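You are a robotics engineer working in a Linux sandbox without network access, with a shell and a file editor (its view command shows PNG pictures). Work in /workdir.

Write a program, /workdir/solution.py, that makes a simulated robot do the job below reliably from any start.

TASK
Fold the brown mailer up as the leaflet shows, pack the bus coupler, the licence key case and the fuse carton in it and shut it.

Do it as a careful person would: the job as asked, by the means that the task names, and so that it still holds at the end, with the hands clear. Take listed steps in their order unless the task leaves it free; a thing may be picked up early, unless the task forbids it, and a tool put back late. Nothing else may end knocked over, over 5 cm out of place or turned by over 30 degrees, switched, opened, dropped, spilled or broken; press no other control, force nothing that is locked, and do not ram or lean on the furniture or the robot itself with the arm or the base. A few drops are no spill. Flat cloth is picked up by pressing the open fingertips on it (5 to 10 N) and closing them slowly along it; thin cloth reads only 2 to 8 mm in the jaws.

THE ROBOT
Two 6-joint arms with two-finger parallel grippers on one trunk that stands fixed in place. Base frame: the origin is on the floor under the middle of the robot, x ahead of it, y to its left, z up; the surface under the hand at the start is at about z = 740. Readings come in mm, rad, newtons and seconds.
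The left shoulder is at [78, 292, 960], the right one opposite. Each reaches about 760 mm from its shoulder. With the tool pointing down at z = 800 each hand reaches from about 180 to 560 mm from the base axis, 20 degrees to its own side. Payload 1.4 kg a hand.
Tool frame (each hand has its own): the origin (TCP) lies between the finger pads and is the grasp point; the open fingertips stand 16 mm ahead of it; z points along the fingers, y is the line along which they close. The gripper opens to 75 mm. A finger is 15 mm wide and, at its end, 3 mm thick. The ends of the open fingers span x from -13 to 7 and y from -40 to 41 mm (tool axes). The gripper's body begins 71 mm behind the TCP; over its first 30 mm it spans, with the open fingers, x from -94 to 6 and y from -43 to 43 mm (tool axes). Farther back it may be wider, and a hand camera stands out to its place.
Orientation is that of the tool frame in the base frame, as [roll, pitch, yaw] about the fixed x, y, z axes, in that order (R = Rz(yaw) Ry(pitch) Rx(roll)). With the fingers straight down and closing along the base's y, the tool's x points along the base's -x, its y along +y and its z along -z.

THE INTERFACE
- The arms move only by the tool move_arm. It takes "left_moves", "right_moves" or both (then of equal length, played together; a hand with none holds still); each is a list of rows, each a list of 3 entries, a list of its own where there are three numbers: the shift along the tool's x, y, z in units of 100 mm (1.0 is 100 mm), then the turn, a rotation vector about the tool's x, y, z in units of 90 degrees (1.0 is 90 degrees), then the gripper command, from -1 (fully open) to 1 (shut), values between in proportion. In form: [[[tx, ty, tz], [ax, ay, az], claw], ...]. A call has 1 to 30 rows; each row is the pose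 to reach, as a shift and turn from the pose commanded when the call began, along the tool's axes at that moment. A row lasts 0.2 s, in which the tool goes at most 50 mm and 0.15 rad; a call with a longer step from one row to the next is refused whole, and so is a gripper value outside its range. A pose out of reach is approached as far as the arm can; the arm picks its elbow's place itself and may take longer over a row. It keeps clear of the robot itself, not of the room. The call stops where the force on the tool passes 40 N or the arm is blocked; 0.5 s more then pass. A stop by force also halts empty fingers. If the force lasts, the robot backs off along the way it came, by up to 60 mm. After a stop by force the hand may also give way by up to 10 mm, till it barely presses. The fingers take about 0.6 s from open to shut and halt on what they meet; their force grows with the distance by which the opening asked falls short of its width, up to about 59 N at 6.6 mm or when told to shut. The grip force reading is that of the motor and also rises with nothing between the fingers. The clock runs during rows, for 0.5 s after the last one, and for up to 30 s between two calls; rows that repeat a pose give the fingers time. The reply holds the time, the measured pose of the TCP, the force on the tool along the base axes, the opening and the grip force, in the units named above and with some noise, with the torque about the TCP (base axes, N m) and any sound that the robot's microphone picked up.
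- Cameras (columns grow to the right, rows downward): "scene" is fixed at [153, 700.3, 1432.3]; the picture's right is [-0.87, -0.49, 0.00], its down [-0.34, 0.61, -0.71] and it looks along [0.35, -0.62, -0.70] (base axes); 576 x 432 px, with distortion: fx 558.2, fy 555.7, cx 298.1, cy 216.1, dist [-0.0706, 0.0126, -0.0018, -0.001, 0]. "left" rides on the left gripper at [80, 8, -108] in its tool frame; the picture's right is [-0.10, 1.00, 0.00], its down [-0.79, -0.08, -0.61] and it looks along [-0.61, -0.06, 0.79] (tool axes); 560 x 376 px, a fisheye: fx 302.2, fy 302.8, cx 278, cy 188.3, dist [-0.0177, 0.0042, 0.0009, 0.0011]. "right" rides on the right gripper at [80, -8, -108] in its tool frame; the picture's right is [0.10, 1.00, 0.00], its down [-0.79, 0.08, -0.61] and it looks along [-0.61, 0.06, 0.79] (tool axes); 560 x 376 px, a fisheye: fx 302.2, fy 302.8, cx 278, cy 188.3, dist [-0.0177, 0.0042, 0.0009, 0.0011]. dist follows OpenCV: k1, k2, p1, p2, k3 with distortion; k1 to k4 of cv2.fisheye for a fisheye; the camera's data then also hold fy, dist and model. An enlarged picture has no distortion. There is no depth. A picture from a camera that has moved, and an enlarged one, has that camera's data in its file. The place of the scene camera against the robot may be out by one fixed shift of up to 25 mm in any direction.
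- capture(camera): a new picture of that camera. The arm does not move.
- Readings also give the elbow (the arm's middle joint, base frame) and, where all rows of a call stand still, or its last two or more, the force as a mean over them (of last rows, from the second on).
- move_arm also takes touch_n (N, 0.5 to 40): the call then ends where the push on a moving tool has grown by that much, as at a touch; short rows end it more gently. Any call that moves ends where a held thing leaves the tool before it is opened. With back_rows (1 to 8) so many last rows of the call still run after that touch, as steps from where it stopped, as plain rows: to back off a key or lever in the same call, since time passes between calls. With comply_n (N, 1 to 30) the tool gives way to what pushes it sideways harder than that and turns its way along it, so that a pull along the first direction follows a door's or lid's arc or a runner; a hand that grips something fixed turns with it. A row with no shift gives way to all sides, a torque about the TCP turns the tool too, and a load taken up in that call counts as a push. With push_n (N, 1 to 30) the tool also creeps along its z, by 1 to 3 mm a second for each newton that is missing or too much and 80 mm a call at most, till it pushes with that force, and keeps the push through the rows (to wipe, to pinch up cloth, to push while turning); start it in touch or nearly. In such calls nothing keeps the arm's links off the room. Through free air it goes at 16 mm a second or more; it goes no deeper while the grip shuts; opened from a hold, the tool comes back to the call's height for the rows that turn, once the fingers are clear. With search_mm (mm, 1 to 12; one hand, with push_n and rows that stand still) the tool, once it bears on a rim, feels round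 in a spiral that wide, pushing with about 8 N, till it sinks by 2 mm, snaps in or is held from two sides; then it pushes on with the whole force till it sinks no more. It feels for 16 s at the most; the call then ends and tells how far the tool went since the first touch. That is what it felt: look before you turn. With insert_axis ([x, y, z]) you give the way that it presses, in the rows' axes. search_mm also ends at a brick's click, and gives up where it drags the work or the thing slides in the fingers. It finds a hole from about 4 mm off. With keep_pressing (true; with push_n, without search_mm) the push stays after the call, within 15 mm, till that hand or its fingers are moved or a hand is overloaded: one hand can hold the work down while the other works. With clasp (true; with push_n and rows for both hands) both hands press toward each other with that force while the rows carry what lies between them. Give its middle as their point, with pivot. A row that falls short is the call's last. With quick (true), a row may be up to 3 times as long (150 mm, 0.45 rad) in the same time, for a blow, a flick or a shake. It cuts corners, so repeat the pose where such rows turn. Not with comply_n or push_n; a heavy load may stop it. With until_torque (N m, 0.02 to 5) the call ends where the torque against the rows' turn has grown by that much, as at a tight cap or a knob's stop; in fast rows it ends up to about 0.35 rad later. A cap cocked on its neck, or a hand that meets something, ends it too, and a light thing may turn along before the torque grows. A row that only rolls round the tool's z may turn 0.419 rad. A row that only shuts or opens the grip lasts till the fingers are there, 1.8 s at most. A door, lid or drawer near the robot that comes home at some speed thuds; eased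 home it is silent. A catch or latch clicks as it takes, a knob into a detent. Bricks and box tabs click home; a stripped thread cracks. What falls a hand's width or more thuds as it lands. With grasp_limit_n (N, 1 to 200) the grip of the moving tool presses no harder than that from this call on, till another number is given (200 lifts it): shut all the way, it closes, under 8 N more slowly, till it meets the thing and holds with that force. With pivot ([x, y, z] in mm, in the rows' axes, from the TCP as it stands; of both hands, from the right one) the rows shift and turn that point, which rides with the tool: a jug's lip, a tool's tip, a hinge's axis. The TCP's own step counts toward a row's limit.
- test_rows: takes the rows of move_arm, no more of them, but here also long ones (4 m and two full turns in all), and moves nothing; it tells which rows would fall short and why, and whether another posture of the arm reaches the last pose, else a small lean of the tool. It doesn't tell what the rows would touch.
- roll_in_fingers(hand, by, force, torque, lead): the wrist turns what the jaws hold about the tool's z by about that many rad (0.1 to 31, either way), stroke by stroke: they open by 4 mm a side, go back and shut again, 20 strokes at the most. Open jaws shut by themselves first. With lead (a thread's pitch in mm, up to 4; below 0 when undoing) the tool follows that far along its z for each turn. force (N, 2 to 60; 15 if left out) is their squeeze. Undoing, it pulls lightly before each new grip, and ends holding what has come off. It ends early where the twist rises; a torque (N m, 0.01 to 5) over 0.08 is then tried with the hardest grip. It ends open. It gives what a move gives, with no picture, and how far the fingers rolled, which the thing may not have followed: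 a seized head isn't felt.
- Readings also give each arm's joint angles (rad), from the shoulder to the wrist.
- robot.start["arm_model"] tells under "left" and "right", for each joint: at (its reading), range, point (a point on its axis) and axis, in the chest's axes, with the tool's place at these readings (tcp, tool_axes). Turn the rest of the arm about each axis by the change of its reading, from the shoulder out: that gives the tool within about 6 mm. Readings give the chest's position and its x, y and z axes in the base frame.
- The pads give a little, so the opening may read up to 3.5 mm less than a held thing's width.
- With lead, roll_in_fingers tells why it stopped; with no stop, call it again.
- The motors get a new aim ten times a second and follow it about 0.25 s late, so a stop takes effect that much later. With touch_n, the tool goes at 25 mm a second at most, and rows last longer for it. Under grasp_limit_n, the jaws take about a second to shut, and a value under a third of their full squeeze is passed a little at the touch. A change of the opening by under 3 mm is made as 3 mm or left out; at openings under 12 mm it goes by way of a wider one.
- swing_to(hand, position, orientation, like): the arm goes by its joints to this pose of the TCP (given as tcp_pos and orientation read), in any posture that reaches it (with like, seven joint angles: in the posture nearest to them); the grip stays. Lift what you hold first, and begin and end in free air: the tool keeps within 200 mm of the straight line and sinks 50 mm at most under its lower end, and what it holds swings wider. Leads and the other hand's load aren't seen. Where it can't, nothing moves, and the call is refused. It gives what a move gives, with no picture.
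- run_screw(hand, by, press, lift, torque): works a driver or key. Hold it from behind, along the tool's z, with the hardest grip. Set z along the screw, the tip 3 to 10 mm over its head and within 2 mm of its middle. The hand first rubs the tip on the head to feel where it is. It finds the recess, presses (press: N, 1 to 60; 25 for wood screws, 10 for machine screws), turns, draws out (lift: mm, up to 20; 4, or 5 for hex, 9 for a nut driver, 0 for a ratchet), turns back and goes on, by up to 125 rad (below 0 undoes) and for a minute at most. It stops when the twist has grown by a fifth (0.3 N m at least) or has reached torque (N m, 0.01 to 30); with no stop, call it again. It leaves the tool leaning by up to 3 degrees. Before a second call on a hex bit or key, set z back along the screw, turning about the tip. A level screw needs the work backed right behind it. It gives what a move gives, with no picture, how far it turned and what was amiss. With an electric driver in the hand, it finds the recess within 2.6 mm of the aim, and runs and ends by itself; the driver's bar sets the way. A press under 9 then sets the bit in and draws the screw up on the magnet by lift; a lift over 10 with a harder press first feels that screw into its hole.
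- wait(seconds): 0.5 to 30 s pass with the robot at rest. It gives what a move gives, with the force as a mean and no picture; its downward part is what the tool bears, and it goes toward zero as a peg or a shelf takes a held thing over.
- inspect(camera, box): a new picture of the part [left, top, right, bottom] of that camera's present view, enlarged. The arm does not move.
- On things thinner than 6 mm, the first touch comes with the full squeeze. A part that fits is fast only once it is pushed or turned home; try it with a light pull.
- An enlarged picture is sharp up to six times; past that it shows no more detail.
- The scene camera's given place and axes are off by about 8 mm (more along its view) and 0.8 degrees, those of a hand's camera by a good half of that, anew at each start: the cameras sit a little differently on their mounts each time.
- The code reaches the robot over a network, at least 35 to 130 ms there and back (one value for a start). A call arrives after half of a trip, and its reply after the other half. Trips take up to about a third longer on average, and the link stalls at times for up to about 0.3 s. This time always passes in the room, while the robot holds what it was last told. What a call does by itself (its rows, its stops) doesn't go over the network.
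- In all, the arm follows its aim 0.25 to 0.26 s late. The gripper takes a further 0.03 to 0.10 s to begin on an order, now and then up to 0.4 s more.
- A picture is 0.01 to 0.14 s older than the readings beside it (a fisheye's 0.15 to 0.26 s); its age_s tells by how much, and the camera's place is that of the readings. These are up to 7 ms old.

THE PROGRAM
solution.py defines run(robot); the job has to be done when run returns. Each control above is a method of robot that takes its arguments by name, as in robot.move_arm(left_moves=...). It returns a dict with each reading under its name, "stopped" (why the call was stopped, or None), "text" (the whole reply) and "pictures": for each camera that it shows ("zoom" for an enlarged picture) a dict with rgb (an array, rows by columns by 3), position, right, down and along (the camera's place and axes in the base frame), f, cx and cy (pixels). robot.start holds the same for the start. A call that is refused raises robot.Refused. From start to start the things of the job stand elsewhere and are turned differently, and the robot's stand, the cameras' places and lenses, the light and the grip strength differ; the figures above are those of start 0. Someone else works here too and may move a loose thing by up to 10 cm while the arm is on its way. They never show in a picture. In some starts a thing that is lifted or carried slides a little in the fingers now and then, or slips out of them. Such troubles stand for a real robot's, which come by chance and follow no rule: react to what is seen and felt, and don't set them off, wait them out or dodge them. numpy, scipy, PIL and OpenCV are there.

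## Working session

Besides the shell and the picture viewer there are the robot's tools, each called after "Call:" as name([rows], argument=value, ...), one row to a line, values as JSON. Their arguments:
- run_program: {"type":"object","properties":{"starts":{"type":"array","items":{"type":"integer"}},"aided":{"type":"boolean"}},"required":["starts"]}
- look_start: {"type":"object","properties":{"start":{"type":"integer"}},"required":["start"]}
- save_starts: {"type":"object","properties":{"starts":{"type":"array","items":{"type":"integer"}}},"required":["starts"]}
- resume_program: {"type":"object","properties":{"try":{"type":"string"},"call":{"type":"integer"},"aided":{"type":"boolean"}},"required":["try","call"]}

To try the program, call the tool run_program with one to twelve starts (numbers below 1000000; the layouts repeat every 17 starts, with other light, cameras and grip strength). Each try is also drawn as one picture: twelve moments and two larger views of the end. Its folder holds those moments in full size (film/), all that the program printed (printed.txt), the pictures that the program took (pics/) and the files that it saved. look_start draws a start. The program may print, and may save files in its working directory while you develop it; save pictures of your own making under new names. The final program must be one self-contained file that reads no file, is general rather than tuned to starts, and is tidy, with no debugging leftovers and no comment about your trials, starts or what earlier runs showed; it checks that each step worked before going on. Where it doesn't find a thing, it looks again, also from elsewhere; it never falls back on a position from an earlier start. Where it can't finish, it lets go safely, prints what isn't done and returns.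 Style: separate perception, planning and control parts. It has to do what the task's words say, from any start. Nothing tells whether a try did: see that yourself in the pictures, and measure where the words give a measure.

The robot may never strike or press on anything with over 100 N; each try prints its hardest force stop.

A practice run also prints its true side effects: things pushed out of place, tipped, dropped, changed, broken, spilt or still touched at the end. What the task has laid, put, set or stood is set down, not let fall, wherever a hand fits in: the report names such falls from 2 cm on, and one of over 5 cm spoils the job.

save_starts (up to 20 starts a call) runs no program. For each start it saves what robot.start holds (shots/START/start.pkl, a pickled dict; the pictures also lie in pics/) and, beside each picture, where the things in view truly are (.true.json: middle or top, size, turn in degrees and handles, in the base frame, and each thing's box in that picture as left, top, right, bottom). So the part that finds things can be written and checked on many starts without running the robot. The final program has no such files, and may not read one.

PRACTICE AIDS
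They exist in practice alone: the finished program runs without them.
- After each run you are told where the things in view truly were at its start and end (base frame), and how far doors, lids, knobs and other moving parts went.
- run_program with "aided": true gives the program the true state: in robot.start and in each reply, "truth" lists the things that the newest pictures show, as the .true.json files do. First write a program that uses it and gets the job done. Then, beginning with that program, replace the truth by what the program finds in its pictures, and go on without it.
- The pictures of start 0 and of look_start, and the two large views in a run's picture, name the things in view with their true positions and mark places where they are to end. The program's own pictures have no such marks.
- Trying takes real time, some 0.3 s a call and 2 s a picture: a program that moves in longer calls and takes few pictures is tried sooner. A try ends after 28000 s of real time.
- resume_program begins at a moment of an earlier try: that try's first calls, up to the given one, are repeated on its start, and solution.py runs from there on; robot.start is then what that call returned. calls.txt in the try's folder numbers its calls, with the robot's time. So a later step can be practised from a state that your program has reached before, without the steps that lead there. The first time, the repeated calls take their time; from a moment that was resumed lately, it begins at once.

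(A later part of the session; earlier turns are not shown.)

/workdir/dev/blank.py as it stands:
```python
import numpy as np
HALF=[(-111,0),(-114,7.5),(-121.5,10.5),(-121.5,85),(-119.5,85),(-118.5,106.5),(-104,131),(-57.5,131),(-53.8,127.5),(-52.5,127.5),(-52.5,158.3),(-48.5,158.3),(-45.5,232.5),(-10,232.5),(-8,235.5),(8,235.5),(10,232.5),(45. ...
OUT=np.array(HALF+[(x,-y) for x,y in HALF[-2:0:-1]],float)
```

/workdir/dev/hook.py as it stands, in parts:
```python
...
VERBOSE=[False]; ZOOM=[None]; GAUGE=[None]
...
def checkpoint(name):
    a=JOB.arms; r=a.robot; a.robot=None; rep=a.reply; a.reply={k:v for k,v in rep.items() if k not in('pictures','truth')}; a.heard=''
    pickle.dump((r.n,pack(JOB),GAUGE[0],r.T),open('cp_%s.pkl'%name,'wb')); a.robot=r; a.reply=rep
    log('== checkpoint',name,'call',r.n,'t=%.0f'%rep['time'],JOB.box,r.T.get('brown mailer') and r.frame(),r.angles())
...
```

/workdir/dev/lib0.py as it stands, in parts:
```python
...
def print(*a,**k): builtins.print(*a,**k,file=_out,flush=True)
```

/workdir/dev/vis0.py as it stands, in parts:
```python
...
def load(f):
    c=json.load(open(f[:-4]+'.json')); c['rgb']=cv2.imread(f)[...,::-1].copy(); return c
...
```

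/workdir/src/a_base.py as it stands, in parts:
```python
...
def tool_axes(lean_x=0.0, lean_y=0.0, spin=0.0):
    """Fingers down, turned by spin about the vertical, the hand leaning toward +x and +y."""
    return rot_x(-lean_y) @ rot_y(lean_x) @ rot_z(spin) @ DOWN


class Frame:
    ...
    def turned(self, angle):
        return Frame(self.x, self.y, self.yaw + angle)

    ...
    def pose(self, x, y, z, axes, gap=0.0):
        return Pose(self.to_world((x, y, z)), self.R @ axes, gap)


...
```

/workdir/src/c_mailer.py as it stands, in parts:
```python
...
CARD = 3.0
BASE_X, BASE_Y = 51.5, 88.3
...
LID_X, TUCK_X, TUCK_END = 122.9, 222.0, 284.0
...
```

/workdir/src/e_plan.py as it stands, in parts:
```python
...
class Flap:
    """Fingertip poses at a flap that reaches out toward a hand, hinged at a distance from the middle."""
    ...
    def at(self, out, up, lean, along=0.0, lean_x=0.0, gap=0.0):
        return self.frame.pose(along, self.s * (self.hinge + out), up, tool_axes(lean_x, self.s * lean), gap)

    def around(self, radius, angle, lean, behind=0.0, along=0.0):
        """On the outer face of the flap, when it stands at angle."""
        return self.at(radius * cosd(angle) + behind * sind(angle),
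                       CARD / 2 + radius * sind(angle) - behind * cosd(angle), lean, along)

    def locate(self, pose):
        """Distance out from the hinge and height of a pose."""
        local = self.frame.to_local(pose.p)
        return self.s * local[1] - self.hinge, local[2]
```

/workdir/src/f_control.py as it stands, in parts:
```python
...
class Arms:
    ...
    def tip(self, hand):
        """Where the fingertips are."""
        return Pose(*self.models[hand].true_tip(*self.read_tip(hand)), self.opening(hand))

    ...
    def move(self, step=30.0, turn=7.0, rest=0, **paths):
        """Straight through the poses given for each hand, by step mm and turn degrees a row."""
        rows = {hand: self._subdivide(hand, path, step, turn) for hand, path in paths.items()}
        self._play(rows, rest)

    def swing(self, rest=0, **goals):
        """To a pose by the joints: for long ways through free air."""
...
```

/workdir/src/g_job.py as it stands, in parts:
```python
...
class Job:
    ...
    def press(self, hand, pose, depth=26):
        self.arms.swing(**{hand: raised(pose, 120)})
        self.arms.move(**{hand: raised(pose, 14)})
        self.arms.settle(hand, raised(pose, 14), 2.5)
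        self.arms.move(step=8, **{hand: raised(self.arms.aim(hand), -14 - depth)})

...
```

```bash
cd /workdir/src; cat e_plan.py f_control.py g_job.py; cd ../dev; cat build.py hook.py s1.py
```

```text
# ======================================================================================
# Planning
# ======================================================================================

def home_pose(hand, gap=0.0):
    return WORLD.pose(260, 330 * SIDE[hand], 235, DOWN, gap)


def survey_pose(hand, x=300, y=220, inward=0):
    s = SIDE[hand]
    return WORLD.pose(x, s * y, 290, tool_axes(-15, s * inward, -s * 90))


def calibration_poses(hand, blank):
    """Views of the blank in which the wrist is turned in many ways."""
    s = SIDE[hand]
    centre = Frame(np.clip(blank.x, 350, 420), s * np.clip(s * blank.y, 0, 100), 0)
    views = [(0, 60, 170, 0, 0, -90), (0, 130, 130, 10, 25, -45), (-20, 90, 120, -22, 20, -50),
             (-60, 0, 130, -22, 0, 0), (-60, 30, 190, -8, 0, 0), (-40, 90, 100, 0, 48, 0), (-10, 20, 130, -10, 35, 70)]
    return [centre.pose(x, s * y, z, tool_axes(lean_x, s * lean_y, s * spin))
            for x, y, z, lean_x, lean_y, spin in views]


def overview_pose(hand, box):
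    """A view of the whole mailer from this hand's side."""
    s = SIDE[hand]
    return WORLD.pose(min(box.x - 20, 400), s * max(s * box.y + 90, 70), 215, tool_axes(-14, 0, -s * 80))


def backed_off(pose, distance):
    return pose._replace(p=pose.p - distance * pose.R[:, 2])


def shifted(pose, shift):
    return pose._replace(p=pose.p + shift)


def raised(pose, height):
    return shifted(pose, vec(0, 0, height))


def at_height(pose, height):
    return raised(pose, TABLE_Z + height - pose.p[2])


def drag_poses(x, y, angle, height):
    """Both hands' fingertips on opposite sides of a point, their line turned by angle."""
    poses = {}
    for hand, s in SIDE.items():
        tip = Frame(x, y, angle).to_world((0, s * 100, height))
        out = tip[:2] - shoulder(hand)[:2]
        lean = np.clip((np.linalg.norm(out) - 400) * 0.2, 0, 38)
        poses[hand] = Pose(tip, tool_axes(-lean, s * 20), 0.0)
    return poses


class Flap:
    """Fingertip poses at a flap that reaches out toward a hand, hinged at a distance from the middle."""

    def __init__(self, hand, frame, hinge, length):
        self.hand, self.frame, self.hinge, self.length = hand, frame, hinge, length
        self.s = SIDE[hand]

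    def at(self, out, up, lean, along=0.0, lean_x=0.0, gap=0.0):
        return self.frame.pose(along, self.s * (self.hinge + out), up, tool_axes(lean_x, self.s * lean), gap)

    def around(self, radius, angle, lean, behind=0.0, along=0.0):
        """On the outer face of the flap, when it stands at angle."""
        return self.at(radius * cosd(angle) + behind * sind(angle),
                       CARD / 2 + radius * sind(angle) - behind * cosd(angle), lean, along)

    def locate(self, pose):
        """Distance out from the hinge and height of a pose."""
        local = self.frame.to_local(pose.p)
        return self.s * local[1] - self.hinge, local[2]


# ======================================================================================
# Control
# ======================================================================================

class Stopped(Failure):
    """The robot ended a move by itself."""


class Arms:
    """Moves the fingertips along paths that are given in true coordinates."""
    ROWS_PER_CALL = 30

    def __init__(self, robot):
        self.robot = robot
        self.reply = robot.start
        self.models = {hand: ArmModel(hand) for hand in HANDS}
        self.sent = {hand: self.read_tip(hand) for hand in HANDS}
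        self.gap = {hand: self.opening(hand) for hand in HANDS}
        self.heard = ""

    def read_tip(self, hand):
        R = Rotation.from_euler("xyz", self.reply[hand + "_orientation"]).as_matrix()
        return vec(*self.reply[hand + "_tcp_pos"]) + TCP_TO_TIP * R[:, 2], R

    def opening(self, hand):
        return float(np.clip(self.reply[hand + "_gripper_width"], 0, MAX_GAP))

    def tip(self, hand):
        """Where the fingertips are."""
        return Pose(*self.models[hand].true_tip(*self.read_tip(hand)), self.opening(hand))

    def aim(self, hand):
        """Where the fingertips were told to be."""
        return Pose(*self.models[hand].true_tip(*self.sent[hand]), self.gap[hand])

    def look(self, hand):
        picture = self.robot.capture(camera=hand)["pictures"][hand]
        return View(picture, self.models[hand], self.read_tip(hand))

    def move(self, step=30.0, turn=7.0, rest=0, **paths):
        """Straight through the poses given for each hand, by step mm and turn degrees a row."""
        rows = {hand: self._subdivide(hand, path, step, turn) for hand, path in paths.items()}
        self._play(rows, rest)

    def swing(self, rest=0, **goals):
        """To a pose by the joints: for long ways through free air."""
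        rows = {}
        for hand, goal in goals.items():
            start, end = inverse(hand, *self.sent[hand])[0], self._joints(hand, goal)
            fine = [forward(hand, q) for q in np.linspace(start, end, 21)]
            longest = max(max(np.linalg.norm(a[0] - b[0]) / 38, np.linalg.norm(to_rotvec(a[1].T @ b[1])) / 0.135)
                          for a, b in zip(fine, fine[1:]))
            count = max(1, int(np.ceil(20 * longest)))
            rows[hand] = [Pose(*forward(hand, q), goal.gap) for q in np.linspace(start, end, count + 1)[1:]]
        self._play(rows, rest)

    def settle(self, hand, pose, tolerance=1.5):
        """Takes out what the soft joints leave between a pose in free air and the fingertips."""
        for _ in range(2):
            miss = pose.p - self.tip(hand).p
            if np.linalg.norm(miss) < tolerance or np.linalg.norm(miss) > 12:
                return
            self.move(**{hand: pose._replace(p=self.aim(hand).p + miss)})

    def _joints(self, hand, pose):
        q, margin = self.models[hand].joints_for(pose.p, pose.R)
        if margin < 0.015:
            raise Failure(f"the {hand} hand does not reach {np.round(pose.p)}")
        return q

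    def _subdivide(self, hand, path, step, turn):
        rows, start = [], self.aim(hand)
        for end in [path] if isinstance(path, Pose) else path:
            w = to_rotvec(start.R.T @ end.R)
            count = int(np.ceil(max(np.linalg.norm(end.p - start.p) / step, np.degrees(np.linalg.norm(w)) / turn, 1)))
            for t in np.arange(1, count + 1) / count:
                pose = Pose(start.p + t * (end.p - start.p), start.R @ from_rotvec(t * w),
                            start.gap + t * (end.gap - start.gap))
                rows.append(Pose(*forward(hand, self._joints(hand, pose)), pose.gap))
            start = end
        return rows

    def _play(self, rows, rest, **options):
        count = max(len(path) for path in rows.values()) + rest
        rows = {hand: path + path[-1:] * (count - len(path)) for hand, path in rows.items()}
        for first in range(0, count, self.ROWS_PER_CALL):
            part = {hand: path[first:first + self.ROWS_PER_CALL] for hand, path in rows.items()}
            moves = {hand + "_moves": [self._row(hand, pose) for pose in path] for hand, path in part.items()}
            self.reply = self.robot.move_arm(**moves, **options)
            self.heard += self.reply["text"]
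            for hand, path in part.items():
                self.sent[hand], self.gap[hand] = path[-1][:2], path[-1].gap
            if self.reply["stopped"] or "out of reach" in self.reply["text"]:
                self.sent = {hand: self.read_tip(hand) for hand in HANDS}
                raise Stopped(self.reply["stopped"] or "a pose was out of reach")

    def _row(self, hand, pose):
        p, R = self.sent[hand]
        shift = R.T @ (pose.p - TCP_TO_TIP * pose.R[:, 2] - p + TCP_TO_TIP * R[:, 2])
        claw = float(np.clip(1 - 2 * pose.gap / MAX_GAP, -1, 1))
        return [(shift / 100).tolist(), (to_rotvec(R.T @ pose.R) / (np.pi / 2)).tolist(), claw]


# ======================================================================================
# The job
# ======================================================================================

class Job:
    def __init__(self, robot):
        self.arms = Arms(robot)
        self.box = None
        self.groups, self.frames, self.touches = [], [], []

    # ---- looking ---------------------------------------------------------------------

    def go_home(self, *hands):
        self.arms.swing(**{hand: home_pose(hand) for hand in hands or HANDS})

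    def look_from(self, hand, pose):
        self.arms.swing(rest=2, **{hand: pose})
        return self.arms.look(hand)

    def find_blank(self):
        self.go_home()
        self.arms.swing(rest=2, **{hand: survey_pose(hand) for hand in HANDS})
        views = [self.arms.look(hand) for hand in HANDS]
        guess = search_blank(views)
        for view in views:
            sighting = sight_blank(view, guess)
            if sighting:
                self.box = blank_frame(view, sighting)
        if self.box is None:
            raise Failure("the flat mailer was not found")
        self.go_home()

    def learn_arms(self):
        group = []
        for hand in HANDS:
            for pose in calibration_poses(hand, self.box):
                if self.arms.models[hand].reaches(pose):
                    group.append(sight_blank(self.look_from(hand, pose), self.box))
            self.go_home(hand)
        self.note_sightings(group, self.box)

    def note_sightings(self, group, frame):
        self.groups.append([sighting for sighting in group if sighting])
        self.arms.models, self.frames = calibrate(self.groups, self.frames + [frame], self.touches)
        self.box = self.frames[-1]

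    def look_at_blank(self, guess):
        group = []
        for hand in HANDS:
            view = self.look_from(hand, overview_pose(hand, guess))
            group.append(sight_blank(view, guess) or sight_blank(view, search_blank([view])))
            self.go_home(hand)
            if group[-1]:
                guess = blank_frame(view, group[-1])
        self.note_sightings(group, guess)

    # ---- sliding the blank -----------------------------------------------------------

    def slide_blank(self, goal):
        for _ in range(8):
            turn, shift = wrap(goal.yaw - self.box.yaw), (goal.origin - self.box.origin)[:2]
            if abs(turn) < 6 and np.linalg.norm(shift) < 18:
                return
            self.look_at_blank(self.drag(np.clip(turn, -55, 55), shift))
        raise Failure("the blank could not be turned")

    def drag(self, turn, shift):
        arms, box = self.arms, self.box
        arms.swing(**drag_poses(box.x, box.y, -turn / 2, 60))
        arms.move(step=12, rest=1, **drag_poses(box.x, box.y, -turn / 2, -3))
        start = {hand: arms.tip(hand).p for hand in HANDS}
        if not self.touches:
            self.touches = [(hand, arms.read_tip(hand), TABLE_Z + CARD) for hand in HANDS]
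        height = np.mean([p[2] for p in start.values()]) - TABLE_Z - 5
        extra = 7 * np.sign(turn) * min(1, abs(turn) / 10)
        steps = [drag_poses(box.x + t * shift[0], box.y + t * shift[1], -turn / 2 + t * (turn + extra), height)
                 for t in np.linspace(0, 1, 9)]
        arms.move(step=8, **{hand: [step[hand] for step in steps] for hand in HANDS})
        arms.move(step=4, **{hand: shifted(arms.aim(hand), (arms.aim(hand).p - arms.tip(hand).p) * (0.7, 0.7, 0))
                             for hand in HANDS})
        end = {hand: arms.tip(hand) for hand in HANDS}
        arms.move(step=12, **{hand: [raised(end[hand], 6), raised(end[hand], 60)] for hand in HANDS})
        self.go_home()
        return Frame(box.x + shift[0], box.y + shift[1], box.yaw + turn)

    # ---- holding and lifting ---------------------------------------------------------

    def press(self, hand, pose, depth=26):
        self.arms.swing(**{hand: raised(pose, 120)})
        self.arms.move(**{hand: raised(pose, 14)})
        self.arms.settle(hand, raised(pose, 14), 2.5)
        self.arms.move(step=8, **{hand: raised(self.arms.aim(hand), -14 - depth)})

    def let_go(self, hand):
        tip = self.arms.tip(hand)
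        self.arms.move(step=15, **{hand: [raised(tip, 5), raised(tip, 120)]})
        self.go_home(hand)

    def pry(self, flap, angle):
        """Drags the edge of a flat flap up by friction, so that its crease leaves a gap under it."""
        arms, hand = self.arms, flap.hand
        arms.swing(**{hand: flap.at(flap.length + 14, 60, 5)})
        arms.move(step=12, **{hand: [flap.at(flap.length + 14, 10, 5), flap.at(flap.length + 14, -5, 5)]})
        floor = flap.locate(arms.tip(hand))[1] - 3
        radius = flap.length - 22
        arms.move(step=5, rest=1, **{hand: [flap.at(flap.length + 12, floor, 5), flap.at(radius, floor, 5)]})
        rise = np.degrees(2.0 / radius)
        for part in np.array_split(np.arange(rise, angle, rise), 4):
            arms.move(**{hand: [flap.at(radius * cosd(a), floor + (radius + 22) * sind(a), 5) for a in part]})
        out, up = flap.locate(arms.tip(hand))
        arms.move(step=3, **{hand: [flap.at(out + 4, up * 0.75, 5), flap.at(flap.length + 6, up * 0.3, 5),
                                    flap.at(flap.length + 25, up * 0.3, 5)]})

    def push_up(self, flap, radius, angle, start=0.0):
        """Slides the shut fingers under a flap and takes it round to angle, then lets it back gently."""
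        arms, hand = self.arms, flap.hand
        entry = flap.at(flap.length + 25, 3, 52)
        arms.move(**{hand: [raised(arms.aim(hand), 25), raised(entry, 25)]})
        arms.move(step=10, **{hand: entry})
        arms.settle(hand, entry)
        arms.move(step=8, **{hand: flap.at(radius, 3, 52)})
        arc = [flap.around(radius, a, np.interp(a, (70, 140), (52, 25)), 3) for a in np.arange(8, angle + 1, 4)]
        for part in np.array_split(np.arange(len(arc)), 4):
            arms.move(step=8, **{hand: [arc[i] for i in part]})
        back = [flap.around(radius, a, np.interp(a, (70, 140), (52, 25)), 3)
                for a in np.arange(angle, 0.45 * angle - 12, -5)]
        arms.move(step=8, **{hand: back})
        arms.move(**{hand: flap.at(flap.length + 25, flap.locate(back[-1])[1], 52)})

    # ---- the leaflet's steps ---------------------------------------------------------

    def turn_sideways(self):
        self.slide_blank(Frame(np.clip(self.box.x, 360, 440), 0, 90))

    def raise_back(self):
        work = self.box.turned(-90)
        self.press("right", work.pose(0, -25, CARD, tool_axes(0, -50)))
        chain = Flap("left", work, BASE_X, TUCK_END - BASE_X)
        self.pry(chain, 12)

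"""build.py script.py [RUN[_startS] checkpoint]"""
import sys,glob,base64,pickle
src=''.join(open(f).read() for f in sorted(glob.glob('/workdir/src/[a-h]_*.py')))
state=None
if len(sys.argv)>2:
    f=sorted(glob.glob('/workdir/runs/%s*/cp_%s.pkl'%(sys.argv[2].zfill(3),sys.argv[3])))[0]; b=open(f,'rb').read(); state=base64.b64encode(b).decode()
    print('resume',f.split('/')[3],pickle.loads(b)[0])
out=src+open('/workdir/dev/hook.py').read()+'\nSTATE=%r\n'%state+open(sys.argv[1]).read()
compile(out,'s','exec'); open('/workdir/solution.py','w').write(out)

# ---------------- dev harness
import pickle,base64,builtins,traceback
np.set_printoptions(suppress=True,precision=1,linewidth=220)
_out=open('out.txt','w')
def log(*a): builtins.print(*a,file=_out,flush=True)
SHORT={'front wall':'F','back wall':'B','lid':'L','tuck flap':'T'}
class Spy:
    def __init__(s,robot,n=0): s.r=robot; s.n=n; s.start=robot.start; s.T={}; s.scene=None; s.take(robot.start); s.L=[]
    def take(s,r):
        for t in r.get('truth',[]): s.T[t['name']]=t
        s.fresh={t['name'] for t in r.get('truth',[])}
    def __getattr__(s,k):
        f=getattr(s.r,k)
        if not callable(f) or k=='Refused': return f
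        def g(**a):
            r=f(**a); s.n+=1; s.take(r); s.reply=r
            if k=='move_arm': s.L.append((s.n,{k:v for k,v in r.items() if k!='pictures'}))
            return r
        return g
    def angles(s):
        return ' '.join('%s=%.0f'%(SHORT.get(n[13:],''.join(w[0] for w in n.split()[2:])),t['now']) for n,t in sorted(s.T.items()) if 'now' in t and abs(t['now'])>1.5 and n in s.fresh)
    def frame(s):
        t=s.T['brown mailer']; return Frame(t['centre'][0],t['centre'][1],t['yaw']+90)
    def zoom(s,p,half):
        if s.scene is None: s.scene=s.capture(camera='scene')['pictures']['scene']
        c=s.scene; d=np.asarray(p)-c['position']; z=d@c['along']; x,y=d@c['right']/z,d@c['down']/z
        k=1+c['dist'][0]*(x*x+y*y); u,v=c['cx']+c['f']*x*k,c['cy']+c['fy']*y*k; w=half*c['f']/z
        H,W=c['rgb'].shape[:2]; u=np.clip(u,w,W-w); v=np.clip(v,w*.75,H-w*.75)
        s.inspect(camera='scene',box=[int(u-w),int(v-w*.75),int(u+w),int(v+w*.75)])
VERBOSE=[False]; ZOOM=[None]; GAUGE=[None]
_play=Arms._play
def spy_play(self,rows,rest,**o):
    try: _play(self,rows,rest,**o)
    finally:
        r=self.robot
        if VERBOSE[0] and JOB.box:
            f=JOB.box; m=r.T.get('brown mailer')
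            s=' '.join('%s %s %s g%.0f/%.0f'%(h[0],np.round(f.to_local(self.aim(h).p)).astype(int),np.round(f.R.T@(self.tip(h).p-self.aim(h).p)).astype(int),self.gap[h],self.opening(h)) for h in rows)
            snd=[l for l in self.reply['text'].split('\n') if any(w in l for w in ('sound','click','hear','thud','stopped','short'))]
            log(r.n,s,'|',r.angles(),'|',m and '%s %.0f'%(np.round(f.to_local(m['centre'])).astype(int),wrap(m['yaw']+90-f.yaw))+(' tilt %s'%m['tilt'] if m['tilt'] else ''),*snd)
        if ZOOM[0] and JOB.box and min(self.aim(h).p[2] for h in rows)<TABLE_Z+ZOOM[0][2]: r.zoom(JOB.box.to_world(ZOOM[0][0]),ZOOM[0][1])
Arms._play=spy_play
def true_box():
    """truth in the calibrated gauge"""
    t=JOB.arms.robot.frame(); g=GAUGE[0]
    return Frame(t.x+g[0],t.y+g[1],t.yaw+g[2])
def set_gauge():
    t=JOB.arms.robot.frame(); b=JOB.box; GAUGE[0]=(b.x-t.x,b.y-t.y,wrap(b.yaw-t.yaw)); log('gauge',np.array(GAUGE[0]))
def checkpoint(name):
    a=JOB.arms; r=a.robot; a.robot=None; rep=a.reply; a.reply={k:v for k,v in rep.items() if k not in('pictures','truth')}; a.heard=''
    pickle.dump((r.n,pack(JOB),GAUGE[0],r.T),open('cp_%s.pkl'%name,'wb')); a.robot=r; a.reply=rep
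    log('== checkpoint',name,'call',r.n,'t=%.0f'%rep['time'],JOB.box,r.T.get('brown mailer') and r.frame(),r.angles())
def pack(o):
    if isinstance(o,tuple) and hasattr(o,'_fields'): return ('@t',type(o).__name__,[pack(v) for v in o])
    if isinstance(o,(list,tuple)): return ('@l',isinstance(o,list),[pack(v) for v in o])
    if isinstance(o,dict): return {k:pack(v) for k,v in o.items()}
    if hasattr(o,'__dict__') and type(o).__name__ in globals(): return None if type(o).__name__=='View' else ('@o',type(o).__name__,pack(o.__dict__))
    return o
def unpack(o):
    if isinstance(o,dict): return {k:unpack(v) for k,v in o.items()}
    if isinstance(o,tuple):
        if o[0]=='@t': return globals()[o[1]](*map(unpack,o[2]))
        if o[0]=='@l': return (list if o[1] else tuple)(map(unpack,o[2]))
        x=object.__new__(globals()[o[1]]); x.__dict__=unpack(o[2]); return x
    return o
def run(robot):
    global JOB
    spy=Spy(robot); JOB=Job(spy)
    if STATE:
        n,j,GAUGE[0],T=pickle.loads(base64.b64decode(STATE)); old=unpack(j); JOB.arms.__dict__.update({k:v for k,v in old.arms.__dict__.items() if k!='robot'})
        JOB.__dict__.update({k:v for k,v in old.__dict__.items() if k!='arms'}); spy.n=n; spy.T={**T,**spy.T}
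    try: script(JOB,spy)
    except Exception: log(traceback.format_exc()[-900:])
    pickle.dump(spy.L,open('log.pkl','wb'))
def script(job,spy):
    job.find_blank(); log(job.box,spy.frame())
    job.learn_arms(); log(job.box,[len(g) for g in job.groups]); checkpoint('cal')
    VERBOSE[0]=True
    job.turn_sideways(); set_gauge(); log([len(g) for g in job.groups]); 
    for h in HANDS: log(job.arms.models[h].errors)
    checkpoint('side')
    job.raise_back(); checkpoint('pry')
```

```bash
cd /workdir; cat runs/022_start14/out.txt | tail -50; ls tmp | head -80; ls runs/022_start14; cat dev/mont.py
```

```text
56 l [235 311 235] [ 2 -1 -1] g0/0 |  | [7 3 1] 6
57 r [-92  10 215] [-1  1  2] g0/0 |  | [7 3 1] 6
59 r [-367   40  235] [-1 -1  0] g0/0 |  | [7 3 1] 6
60 l [99 15 60] [-2  1  2] g0/0 r [-99 -15  60] [-3  1  1] g0/0 |  | [-1 -3  1] -0
61 l [99 15 -3] [-1 -2  4] g0/0 r [-99 -15  -3] [ 1 -2  6] g0/0 |  | [-1 -4  2] -0
62 l [81 68 -3] [  3 -10   3] g0/0 r [-85 -43  -3] [-3 10  6] g0/0 |  | [ 5 -6  1] 5
63 l [79 75 -3] [  3 -11   3] g0/0 r [-84 -50  -3] [0 8 7] g0/0 |  | [ 7 -6  1] 8
64 l [82 64 60] [ 0  2 -3] g0/0 r [-84 -42  64] [-1  2 -4] g0/0 |  | [ 7 -6  1] 8
65 l [259 278 235] [ 1 -3 -1] g0/0 r [-369   76  235] [-1 -2  0] g0/0 |  | [ 7 -6  1] 8
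66 l [ 73  72 215] [-1  1  0] g0/0 |  | [ 7 -6  1] 8
68 l [259 278 235] [ 1 -1  1] g0/0 |  | [ 7 -6  1] 8
69 r [-93  18 215] [0 2 0] g0/0 |  | [ 7 -6  1] 8
71 r [-369   76  235] [-1 -2  0] g0/0 |  | [ 7 -6  1] 8
72 l [100   9  60] [-2  2  1] g0/0 r [-100   -9   60] [-2  2  0] g0/0 |  | [-2 -3  1] 0
73 l [100   9  -3] [ 0 -1  4] g0/0 r [-100   -9   -3] [ 0 -1  6] g0/0 |  | [-2 -3  1] 0
74 l [84 55 -3] [  2 -13   3] g0/0 r [-101  -21   -3] [1 7 6] g0/0 |  | [-1 -1  1] 2
75 l [82 64 -3] [  1 -12   4] g0/0 r [-102  -27   -3] [2 7 6] g0/0 |  | [-1  0  2] 4
76 l [83 52 61] [ 2  2 -3] g0/0 r [-100  -19   63] [ 0  3 -3] g0/0 |  | [-1  0  2] 4
77 l [285 246 235] [ 0 -3  0] g0/0 r [-364  128  235] [ 0 -2 -1] g0/0 |  | [-1  0  2] 4
78 l [ 74  65 215] [0 3 1] g0/0 |  | [-1  0  2] 4
80 l [285 246 235] [ 1 -2  0] g0/0 |  | [-1  0  2] 4
81 r [-97  34 215] [-3  1  1] g0/0 |  | [-1  0  2] 4
83 r [-364  128  235] [ 0 -1 -1] g0/0 |  | [-1  0  2] 4
84 l [100   6  60] [4 1 1] g0/0 r [-100   -6   60] [-1  0  2] g0/0 |  | [-2 -3  2] 0
85 l [100   6  -3] [ 1 -1  4] g0/0 r [-100   -6   -3] [-1 -2  7] g0/0 |  | [-2 -3  2] 0
86 l [89 39 -3] [ 0 -6  3] g0/0 r [-105  -10   -3] [3 2 6] g0/0 |  | [-3 -2  2] 0
87 l [89 44 -3] [ 0 -9  4] g0/0 r [-107  -11   -3] [4 2 6] g0/0 |  | [-3 -2  1] 0
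88 l [89 34 61] [ 1  2 -3] g0/0 r [-103   -8   64] [ 0  2 -3] g0/0 |  | [-3 -2  2] 0
89 l [301 224 235] [-1 -1  1] g0/0 r [-355  150  235] [-1  1  0] g0/0 |  | [-3 -2  2] 0
90 l [ 78  58 215] [ 1  2 -1] g0/0 |  | [-3 -2  2] 0
92 l [301 224 235] [ 0 -1  0] g0/0 |  | [-3 -2  2] 0
93 r [-95  38 215] [1 1 1] g0/0 |  | [-3 -2  2] 0
95 r [-355  150  235] [-1 -3  1] g0/0 |  | [-3 -2  2] 0
gauge [-2.9  2.4  0.4]
[14, 2, 2, 2, 2, 2]
[ 0.   0.1  0.8 -1.2  1.8 -1.  -5.4 -1.8  0.5 -6.6 -0.1  4.2 -0.1 -0.8 -0. ]
[-0.2 -0.   0.8  1.3 -0.2  1.9  5.4  1.8  0.3 -5.2 -0.9 -1.8  0.1  0.3 -0. ]
== checkpoint side call 95 t=187 (447.1, 5.4, 84.4 deg) (450.0, 3.0, 84.0 deg) 
96 r [-25   0 123] [-2  0  2] g0/0 |  | [-2 -3  2] -0
97 r [-25   0  17] [0 2 1] g0/0 |  | [-2 -3  2] -0
98 r [-25   0 -23] [ 9 -3 26] g0/0 |  | [-1 -3  1] -0
99 l [298   0  60] [1 3 1] g0/0 |  | [-1 -3  1] -0
100 l [298   0  -5] [ 0 -1  3] g0/0 |  | [-1 -3  1] -0
101 l [262   0  -5] [25 -1  1] g0/0 |  | [-2 -3  1] 1
102 l [262   0   8] [22  0 -3] g0/0 |  | [-5 -3  1] 1
103 l [261   0  22] [22  0 -3] g0/0 | B=3 L=3 | [-5 -3  1] 1
104 l [259   0  33] [22  0 -5] g0/0 | B=4 L=4 | [-5 -3  1] 1
105 l [257   0  43] [22  0 -4] g0/0 | B=6 L=6 T=2 | [-5 -3  1] 1
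106 l [309   0  12] [0 0 2] g0/0 |  | [-5 -3  1] 1
== checkpoint pry call 106 t=213 (447.1, 5.4, 84.4 deg) (450.0, 0.0, 85.0 deg) 
a.png
b.png
fit_004.png
fit_006.png
fit_008.png
fit_009.png
fit_011.png
fit_013.png
fit_016.png
fit_018.png
fit_020.png
fit_021.png
fit_023.png
fit_025.png
fit_026.png
fit_027.png
fit_028.png
fit_030.png
fit_031.png
fit_032.png
fit_033.png
fit_035.png
fit_037.png
fit_038.png
fit_040.png
fit_045.png
fit_046.png
fit_048.png
fit_050.png
fit_051.png
fit_052.png
fit_053.png
fit_055.png
fit_056.png
fit_057.png
fit_058.png
fit_059.png
fit_060.png
fit_062.png
fit_063.png
fit_064.png
fit_065.png
fit_067.png
fit_069.png
fit_070.png
fit_071.png
fit_072.png
fit_074.png
fit_075.png
fit_076.png
fit_077.png
fit_079.png
fit_080.png
fit_081.png
fit_082.png
m.png
m0.png
m1.png
m2.png
maps1.png
maps2.png
ortho.png
calls.txt
cp_cal.pkl
cp_pry.pkl
cp_side.pkl
film
film.png
log.pkl
out.txt
pics
printed.txt
solution.py
import sys,glob
from PIL import Image, ImageDraw
# usage: mont.py out cols scale files...
out,cols,sc=sys.argv[1],int(sys.argv[2]),float(sys.argv[3]); fs=sys.argv[4:]
w,h=int(576*sc),int(435*sc)
im=Image.new('RGB',(w*cols,h*((len(fs)+cols-1)//cols)))
for i,f in enumerate(fs):
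    a=Image.open(f).convert('RGB'); k=min(w/a.width,h/a.height); a=a.resize((int(a.width*k),int(a.height*k)),Image.LANCZOS)
    ImageDraw.Draw(a).text((3,2),f.split('/')[-1][:-4],fill=(255,255,0))
    im.paste(a,((i%cols)*w,(i//cols)*h))
im.save(out)
```

View /workdir/start0/pics/000_scene.png

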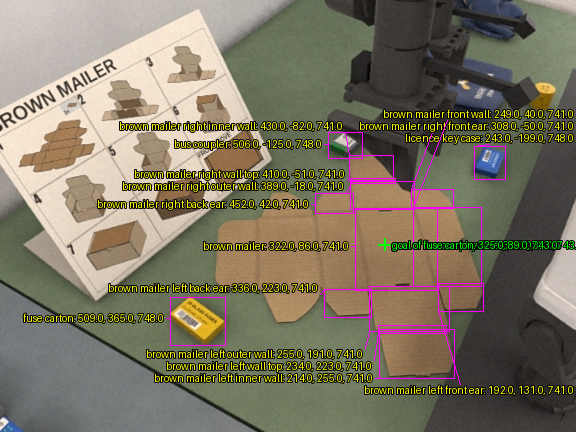

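View /workdir/tmp/maps1.png

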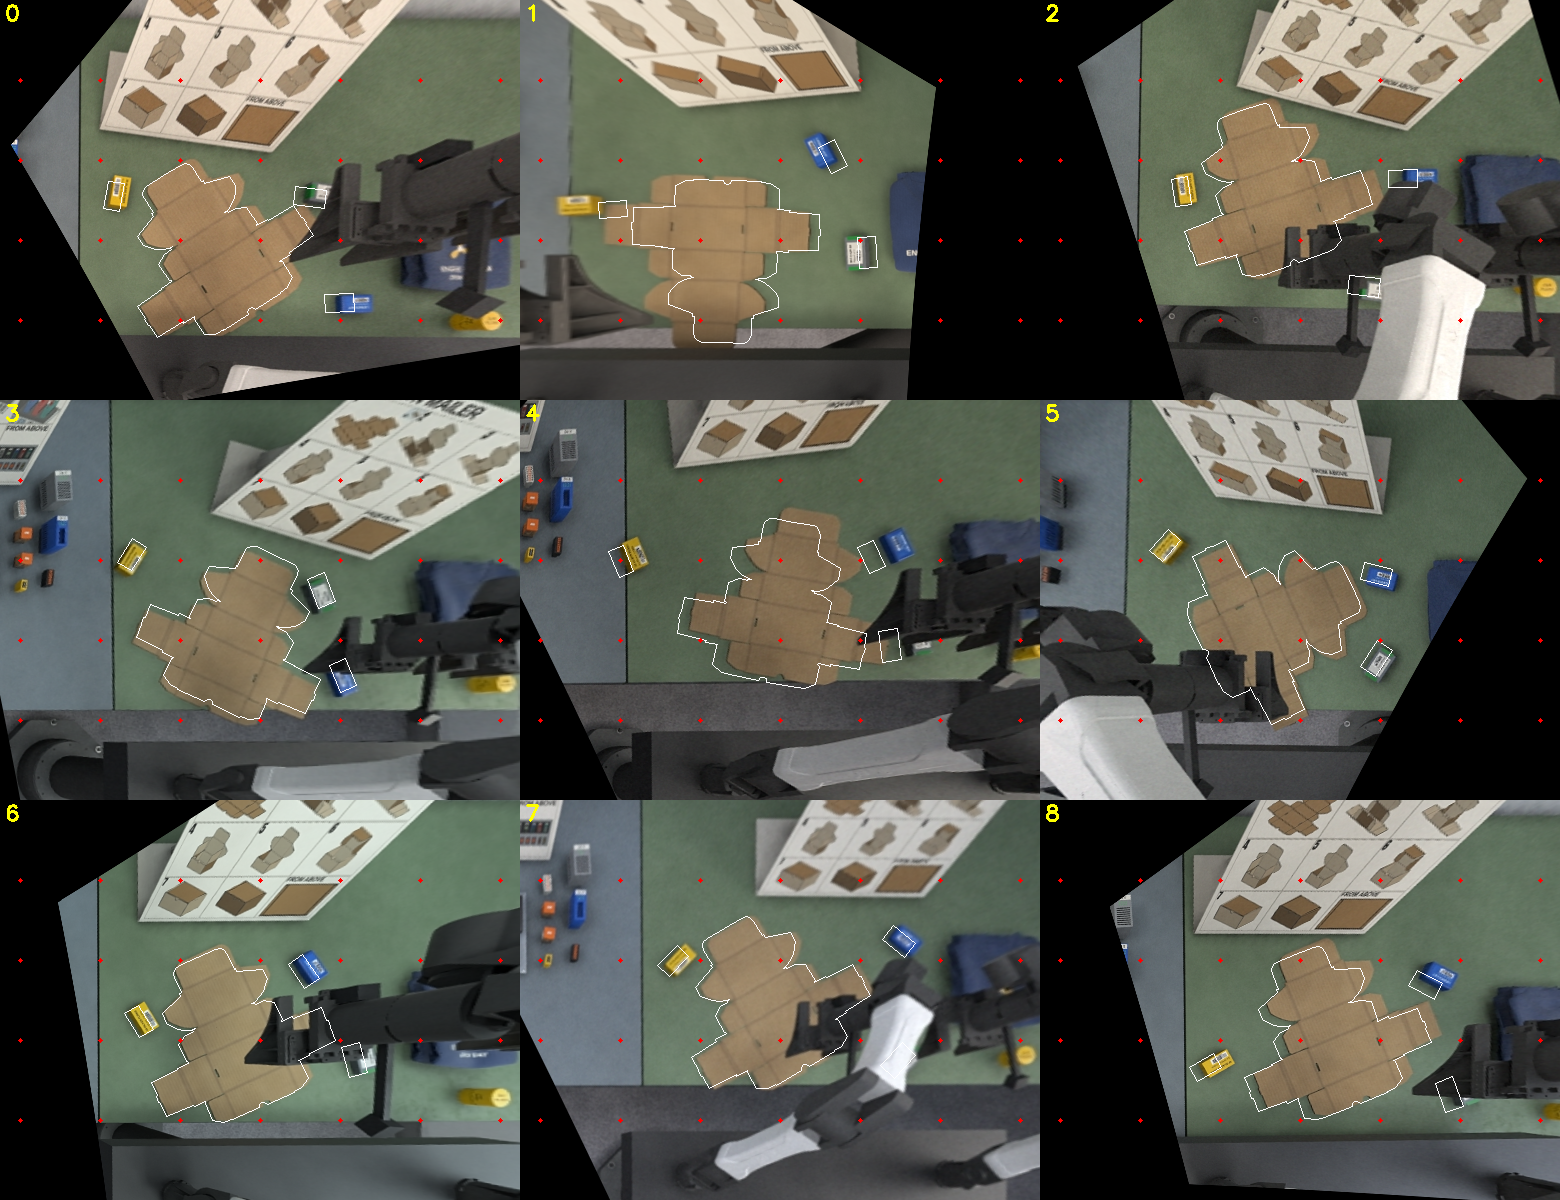

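```bash
cd /workdir; cat dev/maps.py; cat dev/vis0.py | head -40; cat runs/022_start14/printed.txt | tail; python3 - <<'E'
import json,glob
for s in range(17):
    T={}
    for f in sorted(glob.glob(f'shots/{s}/pics/*.true.json')):
        d=json.load(open(f))
        for t in (d if isinstance(d,list) else d.get('things',d)):
            T[t['name']]=t
    print(s,' | '.join('%s %s %s'%(n[:12],[int(v) for v in t.get('centre',t.get('top',[0,0]))[:2]],t.get('yaw')) for n,t in T.items() if not n.startswith('brown mailer ')))
E
```

```text
import json,glob,numpy as np,cv2,sys
from blank import OUT
from scipy.spatial.transform import Rotation as Rot
s=0.4
xs=np.arange(1000,0,-1/s); ys=np.arange(650,-650,-1/s)
Y,X=np.meshgrid(ys,xs)
P=np.stack([X,Y,0*X+740],-1)
def proj(c,P):
    d=P-np.array(c['position']); z=d@np.array(c['along']); x=(d@np.array(c['right']))/z; y=(d@np.array(c['down']))/z
    r2=x*x+y*y; k=c['dist']
    if c['model']=='fisheye':
        r=np.sqrt(r2); t=np.arctan(r); f=t*(1+k[0]*t**2+k[1]*t**4)/np.maximum(r,1e-9)
    else: f=1+k[0]*r2+k[1]*r2*r2
    u=c['cx']+c['f']*x*f; v=c['cy']+c['fy']*y*f
    u[z<=0]=-1
    return u,v
ims=[]
for n in range(17):
    f='/workdir/shots/%d/pics/000_scene.'%n
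    c=json.load(open(f+'json')); im=cv2.imread(f+'png'); u,v=proj(c,P)
    o=cv2.remap(im,u.astype('f'),v.astype('f'),cv2.INTER_LINEAR)
    T={}
    for g in glob.glob('/workdir/shots/%d/pics/*.true.json'%n):
        for t in json.load(open(g))['things']: T[t['name']]=t
    px=lambda p:np.column_stack([(650-p[:,1])*s,(1000-p[:,0])*s]).astype(int)
    for k,t in T.items():
        if 'size' in t and 'centre' in t:
            a=np.radians(t['yaw']); R=np.array([[np.cos(a),-np.sin(a)],[np.sin(a),np.cos(a)]])
            if k=='brown mailer':
                p=OUT@(R@np.array([[0,-1],[1,0]])).T+t['centre'][:2]; print(n,t['size'],end=' ')
            else: p=(np.array([[1,1],[1,-1],[-1,-1],[-1,1]])*np.array(t['size'][:2])/2)@R.T+t['centre'][:2]
            cv2.polylines(o,[px(p)],True,(255,255,255),1)
    print([k for k in T if not k.startswith('brown')])
    for x in (200,400,600,800):
        for y in range(-600,601,200): cv2.circle(o,tuple(map(int,px(np.array([[x,y]]))[0])),2,(0,0,255),-1)
    cv2.putText(o,str(n),(5,20),0,0.7,(0,255,255),2)
    ims.append(o)
ims.append(0*o)
cv2.imwrite('/workdir/tmp/maps1.png',np.vstack([np.hstack(ims[i:i+3]) for i in (0,3,6)]))
cv2.imwrite('/workdir/tmp/maps2.png',np.vstack([np.hstack(ims[i:i+3]) for i in (9,12,15)]))
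import json,glob,pickle,numpy as np,cv2
from scipy.spatial.transform import Rotation as Rot
from scipy.ndimage import map_coordinates, gaussian_filter
from blank import OUT
np.set_printoptions(suppress=True,precision=1,linewidth=200)
def load(f):
    c=json.load(open(f[:-4]+'.json')); c['rgb']=cv2.imread(f)[...,::-1].copy(); return c
def pose(c): return np.array(c['position'],float),Rot.from_matrix(np.column_stack([c['right'],c['down'],c['along']])).as_matrix()
def proj(c,Q):
    x,y,z=Q[...,0],Q[...,1],Q[...,2]; r=np.hypot(x,y)+1e-9; k=c['dist']
    t=np.arctan2(r,z); t2=t*t; f=t*(1+t2*(k[0]+t2*(k[1]+t2*(k[2]+t2*k[3]))))/r
    return np.stack([c['cx']+c['f']*x*f,c['cy']+c['fy']*y*f],-1)
def samples(poly,step):
    P=[];N=[]
    for a,b in zip(poly,np.roll(poly,-1,0)):
        L=np.linalg.norm(b-a)
        if L<9: continue
        n=max(1,int((L-6)/step)); t=(3+(L-6)*(np.arange(n)+.5)/n)/L
        P.append(a+np.outer(t,b-a)); d=(b-a)/L; N.append(np.tile([-d[1],d[0]],(n,1)))
    return np.vstack(P),np.vstack(N)
SP,SN=samples(OUT,4)
SP=np.column_stack([SP,np.full(len(SP),3.)]); SN=np.column_stack([SN,np.zeros(len(SN))])
def feat(rgb):
    f=gaussian_filter(rgb.astype('f'),(.6,.6,0))
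    return f
def fit(c,p,R,rounds=(30,20,12,6,4,3,3),dbg=None):
    """p,R camera pose in box frame"""
    im=feat(c['rgb']); H,W=im.shape[:2]; l=np.log(im+4)
    a=l[...,0]-l[...,1]; b=l[...,1]-l[...,2]
    uv=proj(c,(np.array([[x,y,3] for x in range(-100,200,20) for y in range(-60,61,20)])-p)@R).astype(int)
    ok=(uv[:,0]>0)&(uv[:,0]<W)&(uv[:,1]>0)&(uv[:,1]<H)
    px=im[uv[ok,1],uv[ok,0]]; px=px[px.sum(1)>200]; card=np.median(px,0); a0=np.log(card[0]/card[1]); b0=np.log(card[1]/card[2])
    lum=im.sum(2)/card.sum()
    cm=np.exp(-((a-a0)/.13)**2-((b-b0)/.2)**2)*np.clip((lum-.3)/.2,0,1)
    dark=cv2.dilate(cv2.morphologyEx(((lum<.5)&(np.abs(a-a0+.19)<.12)).astype('u1'),cv2.MORPH_OPEN,np.ones((5,5))),np.ones((7,7)))
    red=(im[...,0]/card[0])
    for w in rounds:
        Q=(SP-p)@R; u=proj(c,Q); n=proj(c,(SP+SN-p)@R)-u
        t=proj(c,(SP+np.cross([0,0,1],SN)-p)@R)-u; m=np.column_stack([t[:,1],-t[:,0]]); m/=np.linalg.norm(m,axis=1)[:,None]; m*=np.sign((m*n).sum(1))[:,None]
        s=np.arange(-w-2,w+2.01,.5); g=u[:,None]+s[None,:,None]*m[:,None]
0 brown mailer [322, 86] -57.0 | bus coupler [506, -125] 82.0 | licence key  [243, -199] 92.0 | fuse carton [509, 365] 171.0
1 brown mailer [427, 135] 88.0 | bus coupler [369, -219] 3.0 | licence key  [609, -133] -153.0 | fuse carton [476, 418] 94.0
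2 brown mailer [455, 53] -71.0 | bus coupler [284, -161] 84.0 | licence key  [553, -258] 91.0 | fuse carton [521, 296] -171.0
3 brown mailer [353, 79] -114.0 | bus coupler [523, -154] 22.0 | licence key  [311, -207] -157.0 | fuse carton [613, 320] -33.0
4 brown mailer [416, 20] -101.0 | bus coupler [386, -275] 7.0 | licence key  [608, -228] -155.0 | fuse carton [596, 397] 22.0
5 brown mailer [418, 129] -155.0 | bus coupler [353, -191] 147.0 | licence key  [563, -192] 76.0 | fuse carton [636, 337] -41.0
6 brown mailer [346, 41] -66.0 | bus coupler [350, -237] -165.0 | licence key  [571, -109] 35.0 | fuse carton [446, 302] 32.0
7 brown mailer [434, -3] -60.0 | bus coupler [349, -296] 136.0 | licence key  [646, -298] -129.0 | fuse carton [598, 267] -44.0
8 brown mailer [350, -95] -68.0 | bus coupler [263, -373] 20.0 | licence key  [538, -314] 62.0 | fuse carton [331, 236] 119.0
9 brown mailer [403, 153] -62.0 | bus coupler [359, -181] -37.0 | licence key  [547, -155] -163.0 | fuse carton [697, 395] 154.0
10 brown mailer [407, 117] -96.0 | bus coupler [555, -187] 165.0 | licence key  [351, -192] -108.0 | fuse carton [566, 302] -129.0 | earplugs [302, -460] -90.0 | folded blue  [498, -408] -91.0
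11 brown mailer [321, -25] -61.0 | bus coupler [292, -301] 17.0 | licence key  [429, -309] -86.0 | fuse carton [584, 208] -153.0
12 brown mailer [506, 98] 62.0 | bus coupler [301, -159] -120.0 | licence key  [451, -189] 101.0 | fuse carton [546, 451] 115.0
13 brown mailer [463, 64] 124.0 | bus coupler [301, -253] -111.0 | licence key  [500, -251] 60.0 | fuse carton [461, 307] 95.0
14 brown mailer [437, -77] -55.0 | bus coupler [336, -365] 114.0 | licence key  [458, -339] -165.0 | fuse carton [471, 195] -151.0 | folded blue  [495, -562] -89.0
15 brown mailer [450, -11] -78.0 | bus coupler [613, -157] 20.0 | licence key  [655, -274] -55.0 | fuse carton [491, 379] 33.0
16 brown mailer [294, -49] -112.0 | bus coupler [287, -300] 95.0 | licence key  [456, -303] 50.0 | fuse carton [599, 262] -145.0
```

```bash
cd /workdir/dev; cat > s2.py <<'E'
def scoop(job,flap,height):
    arms,hand=job.arms,flap.hand
    arms.swing(**{hand: flap.at(flap.length + 14, 60, 5)})
    arms.move(step=12, **{hand: [flap.at(flap.length + 14, 10, 5), flap.at(flap.length + 14, -6, 5)]})
    floor = flap.locate(arms.tip(hand))[1] - 3
    radius = flap.length - 20
    arms.move(step=5, rest=1, **{hand: [flap.at(flap.length + 12, floor, 5), flap.at(radius, floor, 5)]})
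    def edge(z,lean): return flap.at(np.sqrt(flap.length**2-z*z)-20, floor+z, lean)
    arms.move(step=3,**{hand:[edge(z,5) for z in np.linspace(0,height*.5,6)]})
    arms.move(step=3,turn=4,**{hand:[edge(height*.75,40)]})
    arms.move(step=3,turn=4,**{hand:[edge(height,72)]})
def script(job,spy):
    VERBOSE[0]=True; arms=job.arms
    work = job.box.turned(-90)
    job.press("right", work.pose(0, -25, CARD, tool_axes(0, -50)))
    chain = Flap("left", work, BASE_X, TUCK_END - BASE_X)
    ZOOM[0]=((130,0,50),200,150)
    scoop(job,chain,60)
    for r,a,l in [(170,24,80),(135,35,85),(90,44,80),(54,52,72)]:
        arms.move(step=8,left=chain.around(r,a,l,3))
    lean=lambda a: np.interp(a,(52,90,140),(72,45,22))
    for a0,a1 in [(55,90),(90,120),(120,145),(145,160)]:
        arms.move(step=8,left=[chain.around(52,a,lean(a),3) for a in np.arange(a0,a1+1,5)])
    arms.move(step=8,left=[chain.around(52,a,lean(a),3) for a in np.arange(160,69,-5)])
    arms.move(left=chain.at(120,70,50))
    checkpoint('back')
E
python3 build.py s2.py 22 side
```

```text
resume 022_start14 95
```

Call:
resume_program(try="022_start14", call=95, aided=true)

```text
start 14: the program ran to its end; ended at 208 s after 15 calls; force stops 0; side effects: parcel box is still touched; parcel box flap is still touched; picture: runs/023_start14/film.png
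truly, at the start (base frame, mm): brown mailer middle [437.0, -77.0, 741.0], turned -55.0 degrees; bus coupler middle [336.0, -365.0, 748.0], turned 114.0 degrees; brown mailer inside top [440.0, -74.0, 743.0], turned -55.0 degrees; licence key case middle [458.0, -339.0, 748.0], turned -165.0 degrees; fuse carton middle [471.0, 195.0, 748.0], turned -151.0 degrees; brown mailer right front ear middle [429.0, -214.0, 741.0], turned to -0.0 degrees (shut 90.0, open 0.0); brown mailer left inner wall middle [321.0, 87.0, 741.0], turned to -0.0 degrees (shut 90.0, open 0.0); brown mailer left wall top middle [343.0, 56.0, 741.0], turned to -0.0 degrees (shut 90.0, open 0.0); brown mailer left front ear middle [305.0, -38.0, 741.0], turned to -0.0 degrees (shut 90.0, open 0.0); brown mailer left outer wall middle [366.0, 25.0, 741.0], turned to -0.0 degrees (shut 90.0, open 0.0); brown mailer front wall middle [366.0, -127.0, 741.0], turned to 0.0 degrees (shut 90.0, open 0.0); brown mailer right outer wall middle [508.0, -178.0, 741.0], turned to -0.0 degrees (shut 90.0, open 0.0); brown mailer right wall top middle [531.0, -210.0, 741.0], turned to -0.0 degrees (shut 90.0, open 0.0); brown mailer right inner wall middle [552.0, -241.0, 741.0], turned to -0.0 degrees (shut 90.0, open 0.0); brown mailer left back ear middle [445.0, 61.0, 741.0], turned to 0.0 degrees (shut 90.0, open 0.0); folded blue t-shirt middle [495.0, -562.0, 771.0], turned -89.0 degrees
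truly, at the end (base frame, mm): brown mailer middle [450.0, 3.0, 741.0], turned -5.0 degrees; bus coupler middle [336.0, -365.0, 748.0], turned 114.0 degrees; brown mailer inside top [451.0, 7.0, 743.0], turned -5.0 degrees; licence key case middle [458.0, -339.0, 748.0], turned -165.0 degrees; fuse carton middle [367.0, 260.0, 748.0], turned 175.0 degrees; brown mailer tuck flap middle [474.0, 253.0, 772.0], turned to 2.0 degrees (shut 90.0, open 0.0); brown mailer front wall middle [442.0, -83.0, 742.0], turned to 0.1 degrees (shut 90.0, open 0.0); brown mailer right front ear middle [550.0, -92.0, 742.0], turned to 0.1 degrees (shut 90.0, open 0.0); brown mailer back wall middle [459.0, 90.0, 744.0], turned to 4.6 degrees (shut 90.0, open 0.0); brown mailer right outer wall middle [574.0, -9.0, 741.0], turned to 0.0 degrees (shut 90.0, open 0.0); brown mailer lid middle [467.0, 174.0, 756.0], turned to 5.6 degrees (shut 90.0, open 0.0); brown mailer left front ear middle [335.0, -72.0, 742.0], turned to 0.2 degrees (shut 90.0, open 0.0); brown mailer left outer wall middle [327.0, 15.0, 742.0], turned to 0.0 degrees (shut 90.0, open 0.0); brown mailer right back ear middle [566.0, 78.0, 744.0], turned to 0.1 degrees (shut 90.0, open 0.0); brown mailer right wall top middle [613.0, -12.0, 742.0], turned to 0.0 degrees (shut 90.0, open 0.0); brown mailer right lid wing middle [569.0, 163.0, 756.0], turned to 0.1 degrees (shut 90.0, open 0.0)
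truly, parts that move: brown mailer right front ear turns from 90 (shut) to 0 (open) degrees: -0 at the start, -0 to 0.1 on the way, 0.1 at the end; brown mailer left inner wall turns from 90 (shut) to 0 (open) degrees: -0 at the start, -0 to -0 on the way, 0 at the end; brown mailer left wall top turns from 90 (shut) to 0 (open) degrees: -0 at the start, -0 to -0 on the way, 0 at the end; brown mailer left front ear turns from 90 (shut) to 0 (open) degrees: -0 at the start, -0 to 0.2 on the way, 0.2 at the end; brown mailer left outer wall turns from 90 (shut) to 0 (open) degrees: -0 at the start, -0 to -0 on the way, 0 at the end; brown mailer front wall turns from 90 (shut) to 0 (open) degrees: 0 at the start, 0 to 0.1 on the way, 0.1 at the end; brown mailer right outer wall turns from 90 (shut) to 0 (open) degrees: -0 at the start, -0 to -0 on the way, 0 at the end; brown mailer right wall top turns from 90 (shut) to 0 (open) degrees: -0 at the start, -0 to -0 on the way, 0 at the end
```

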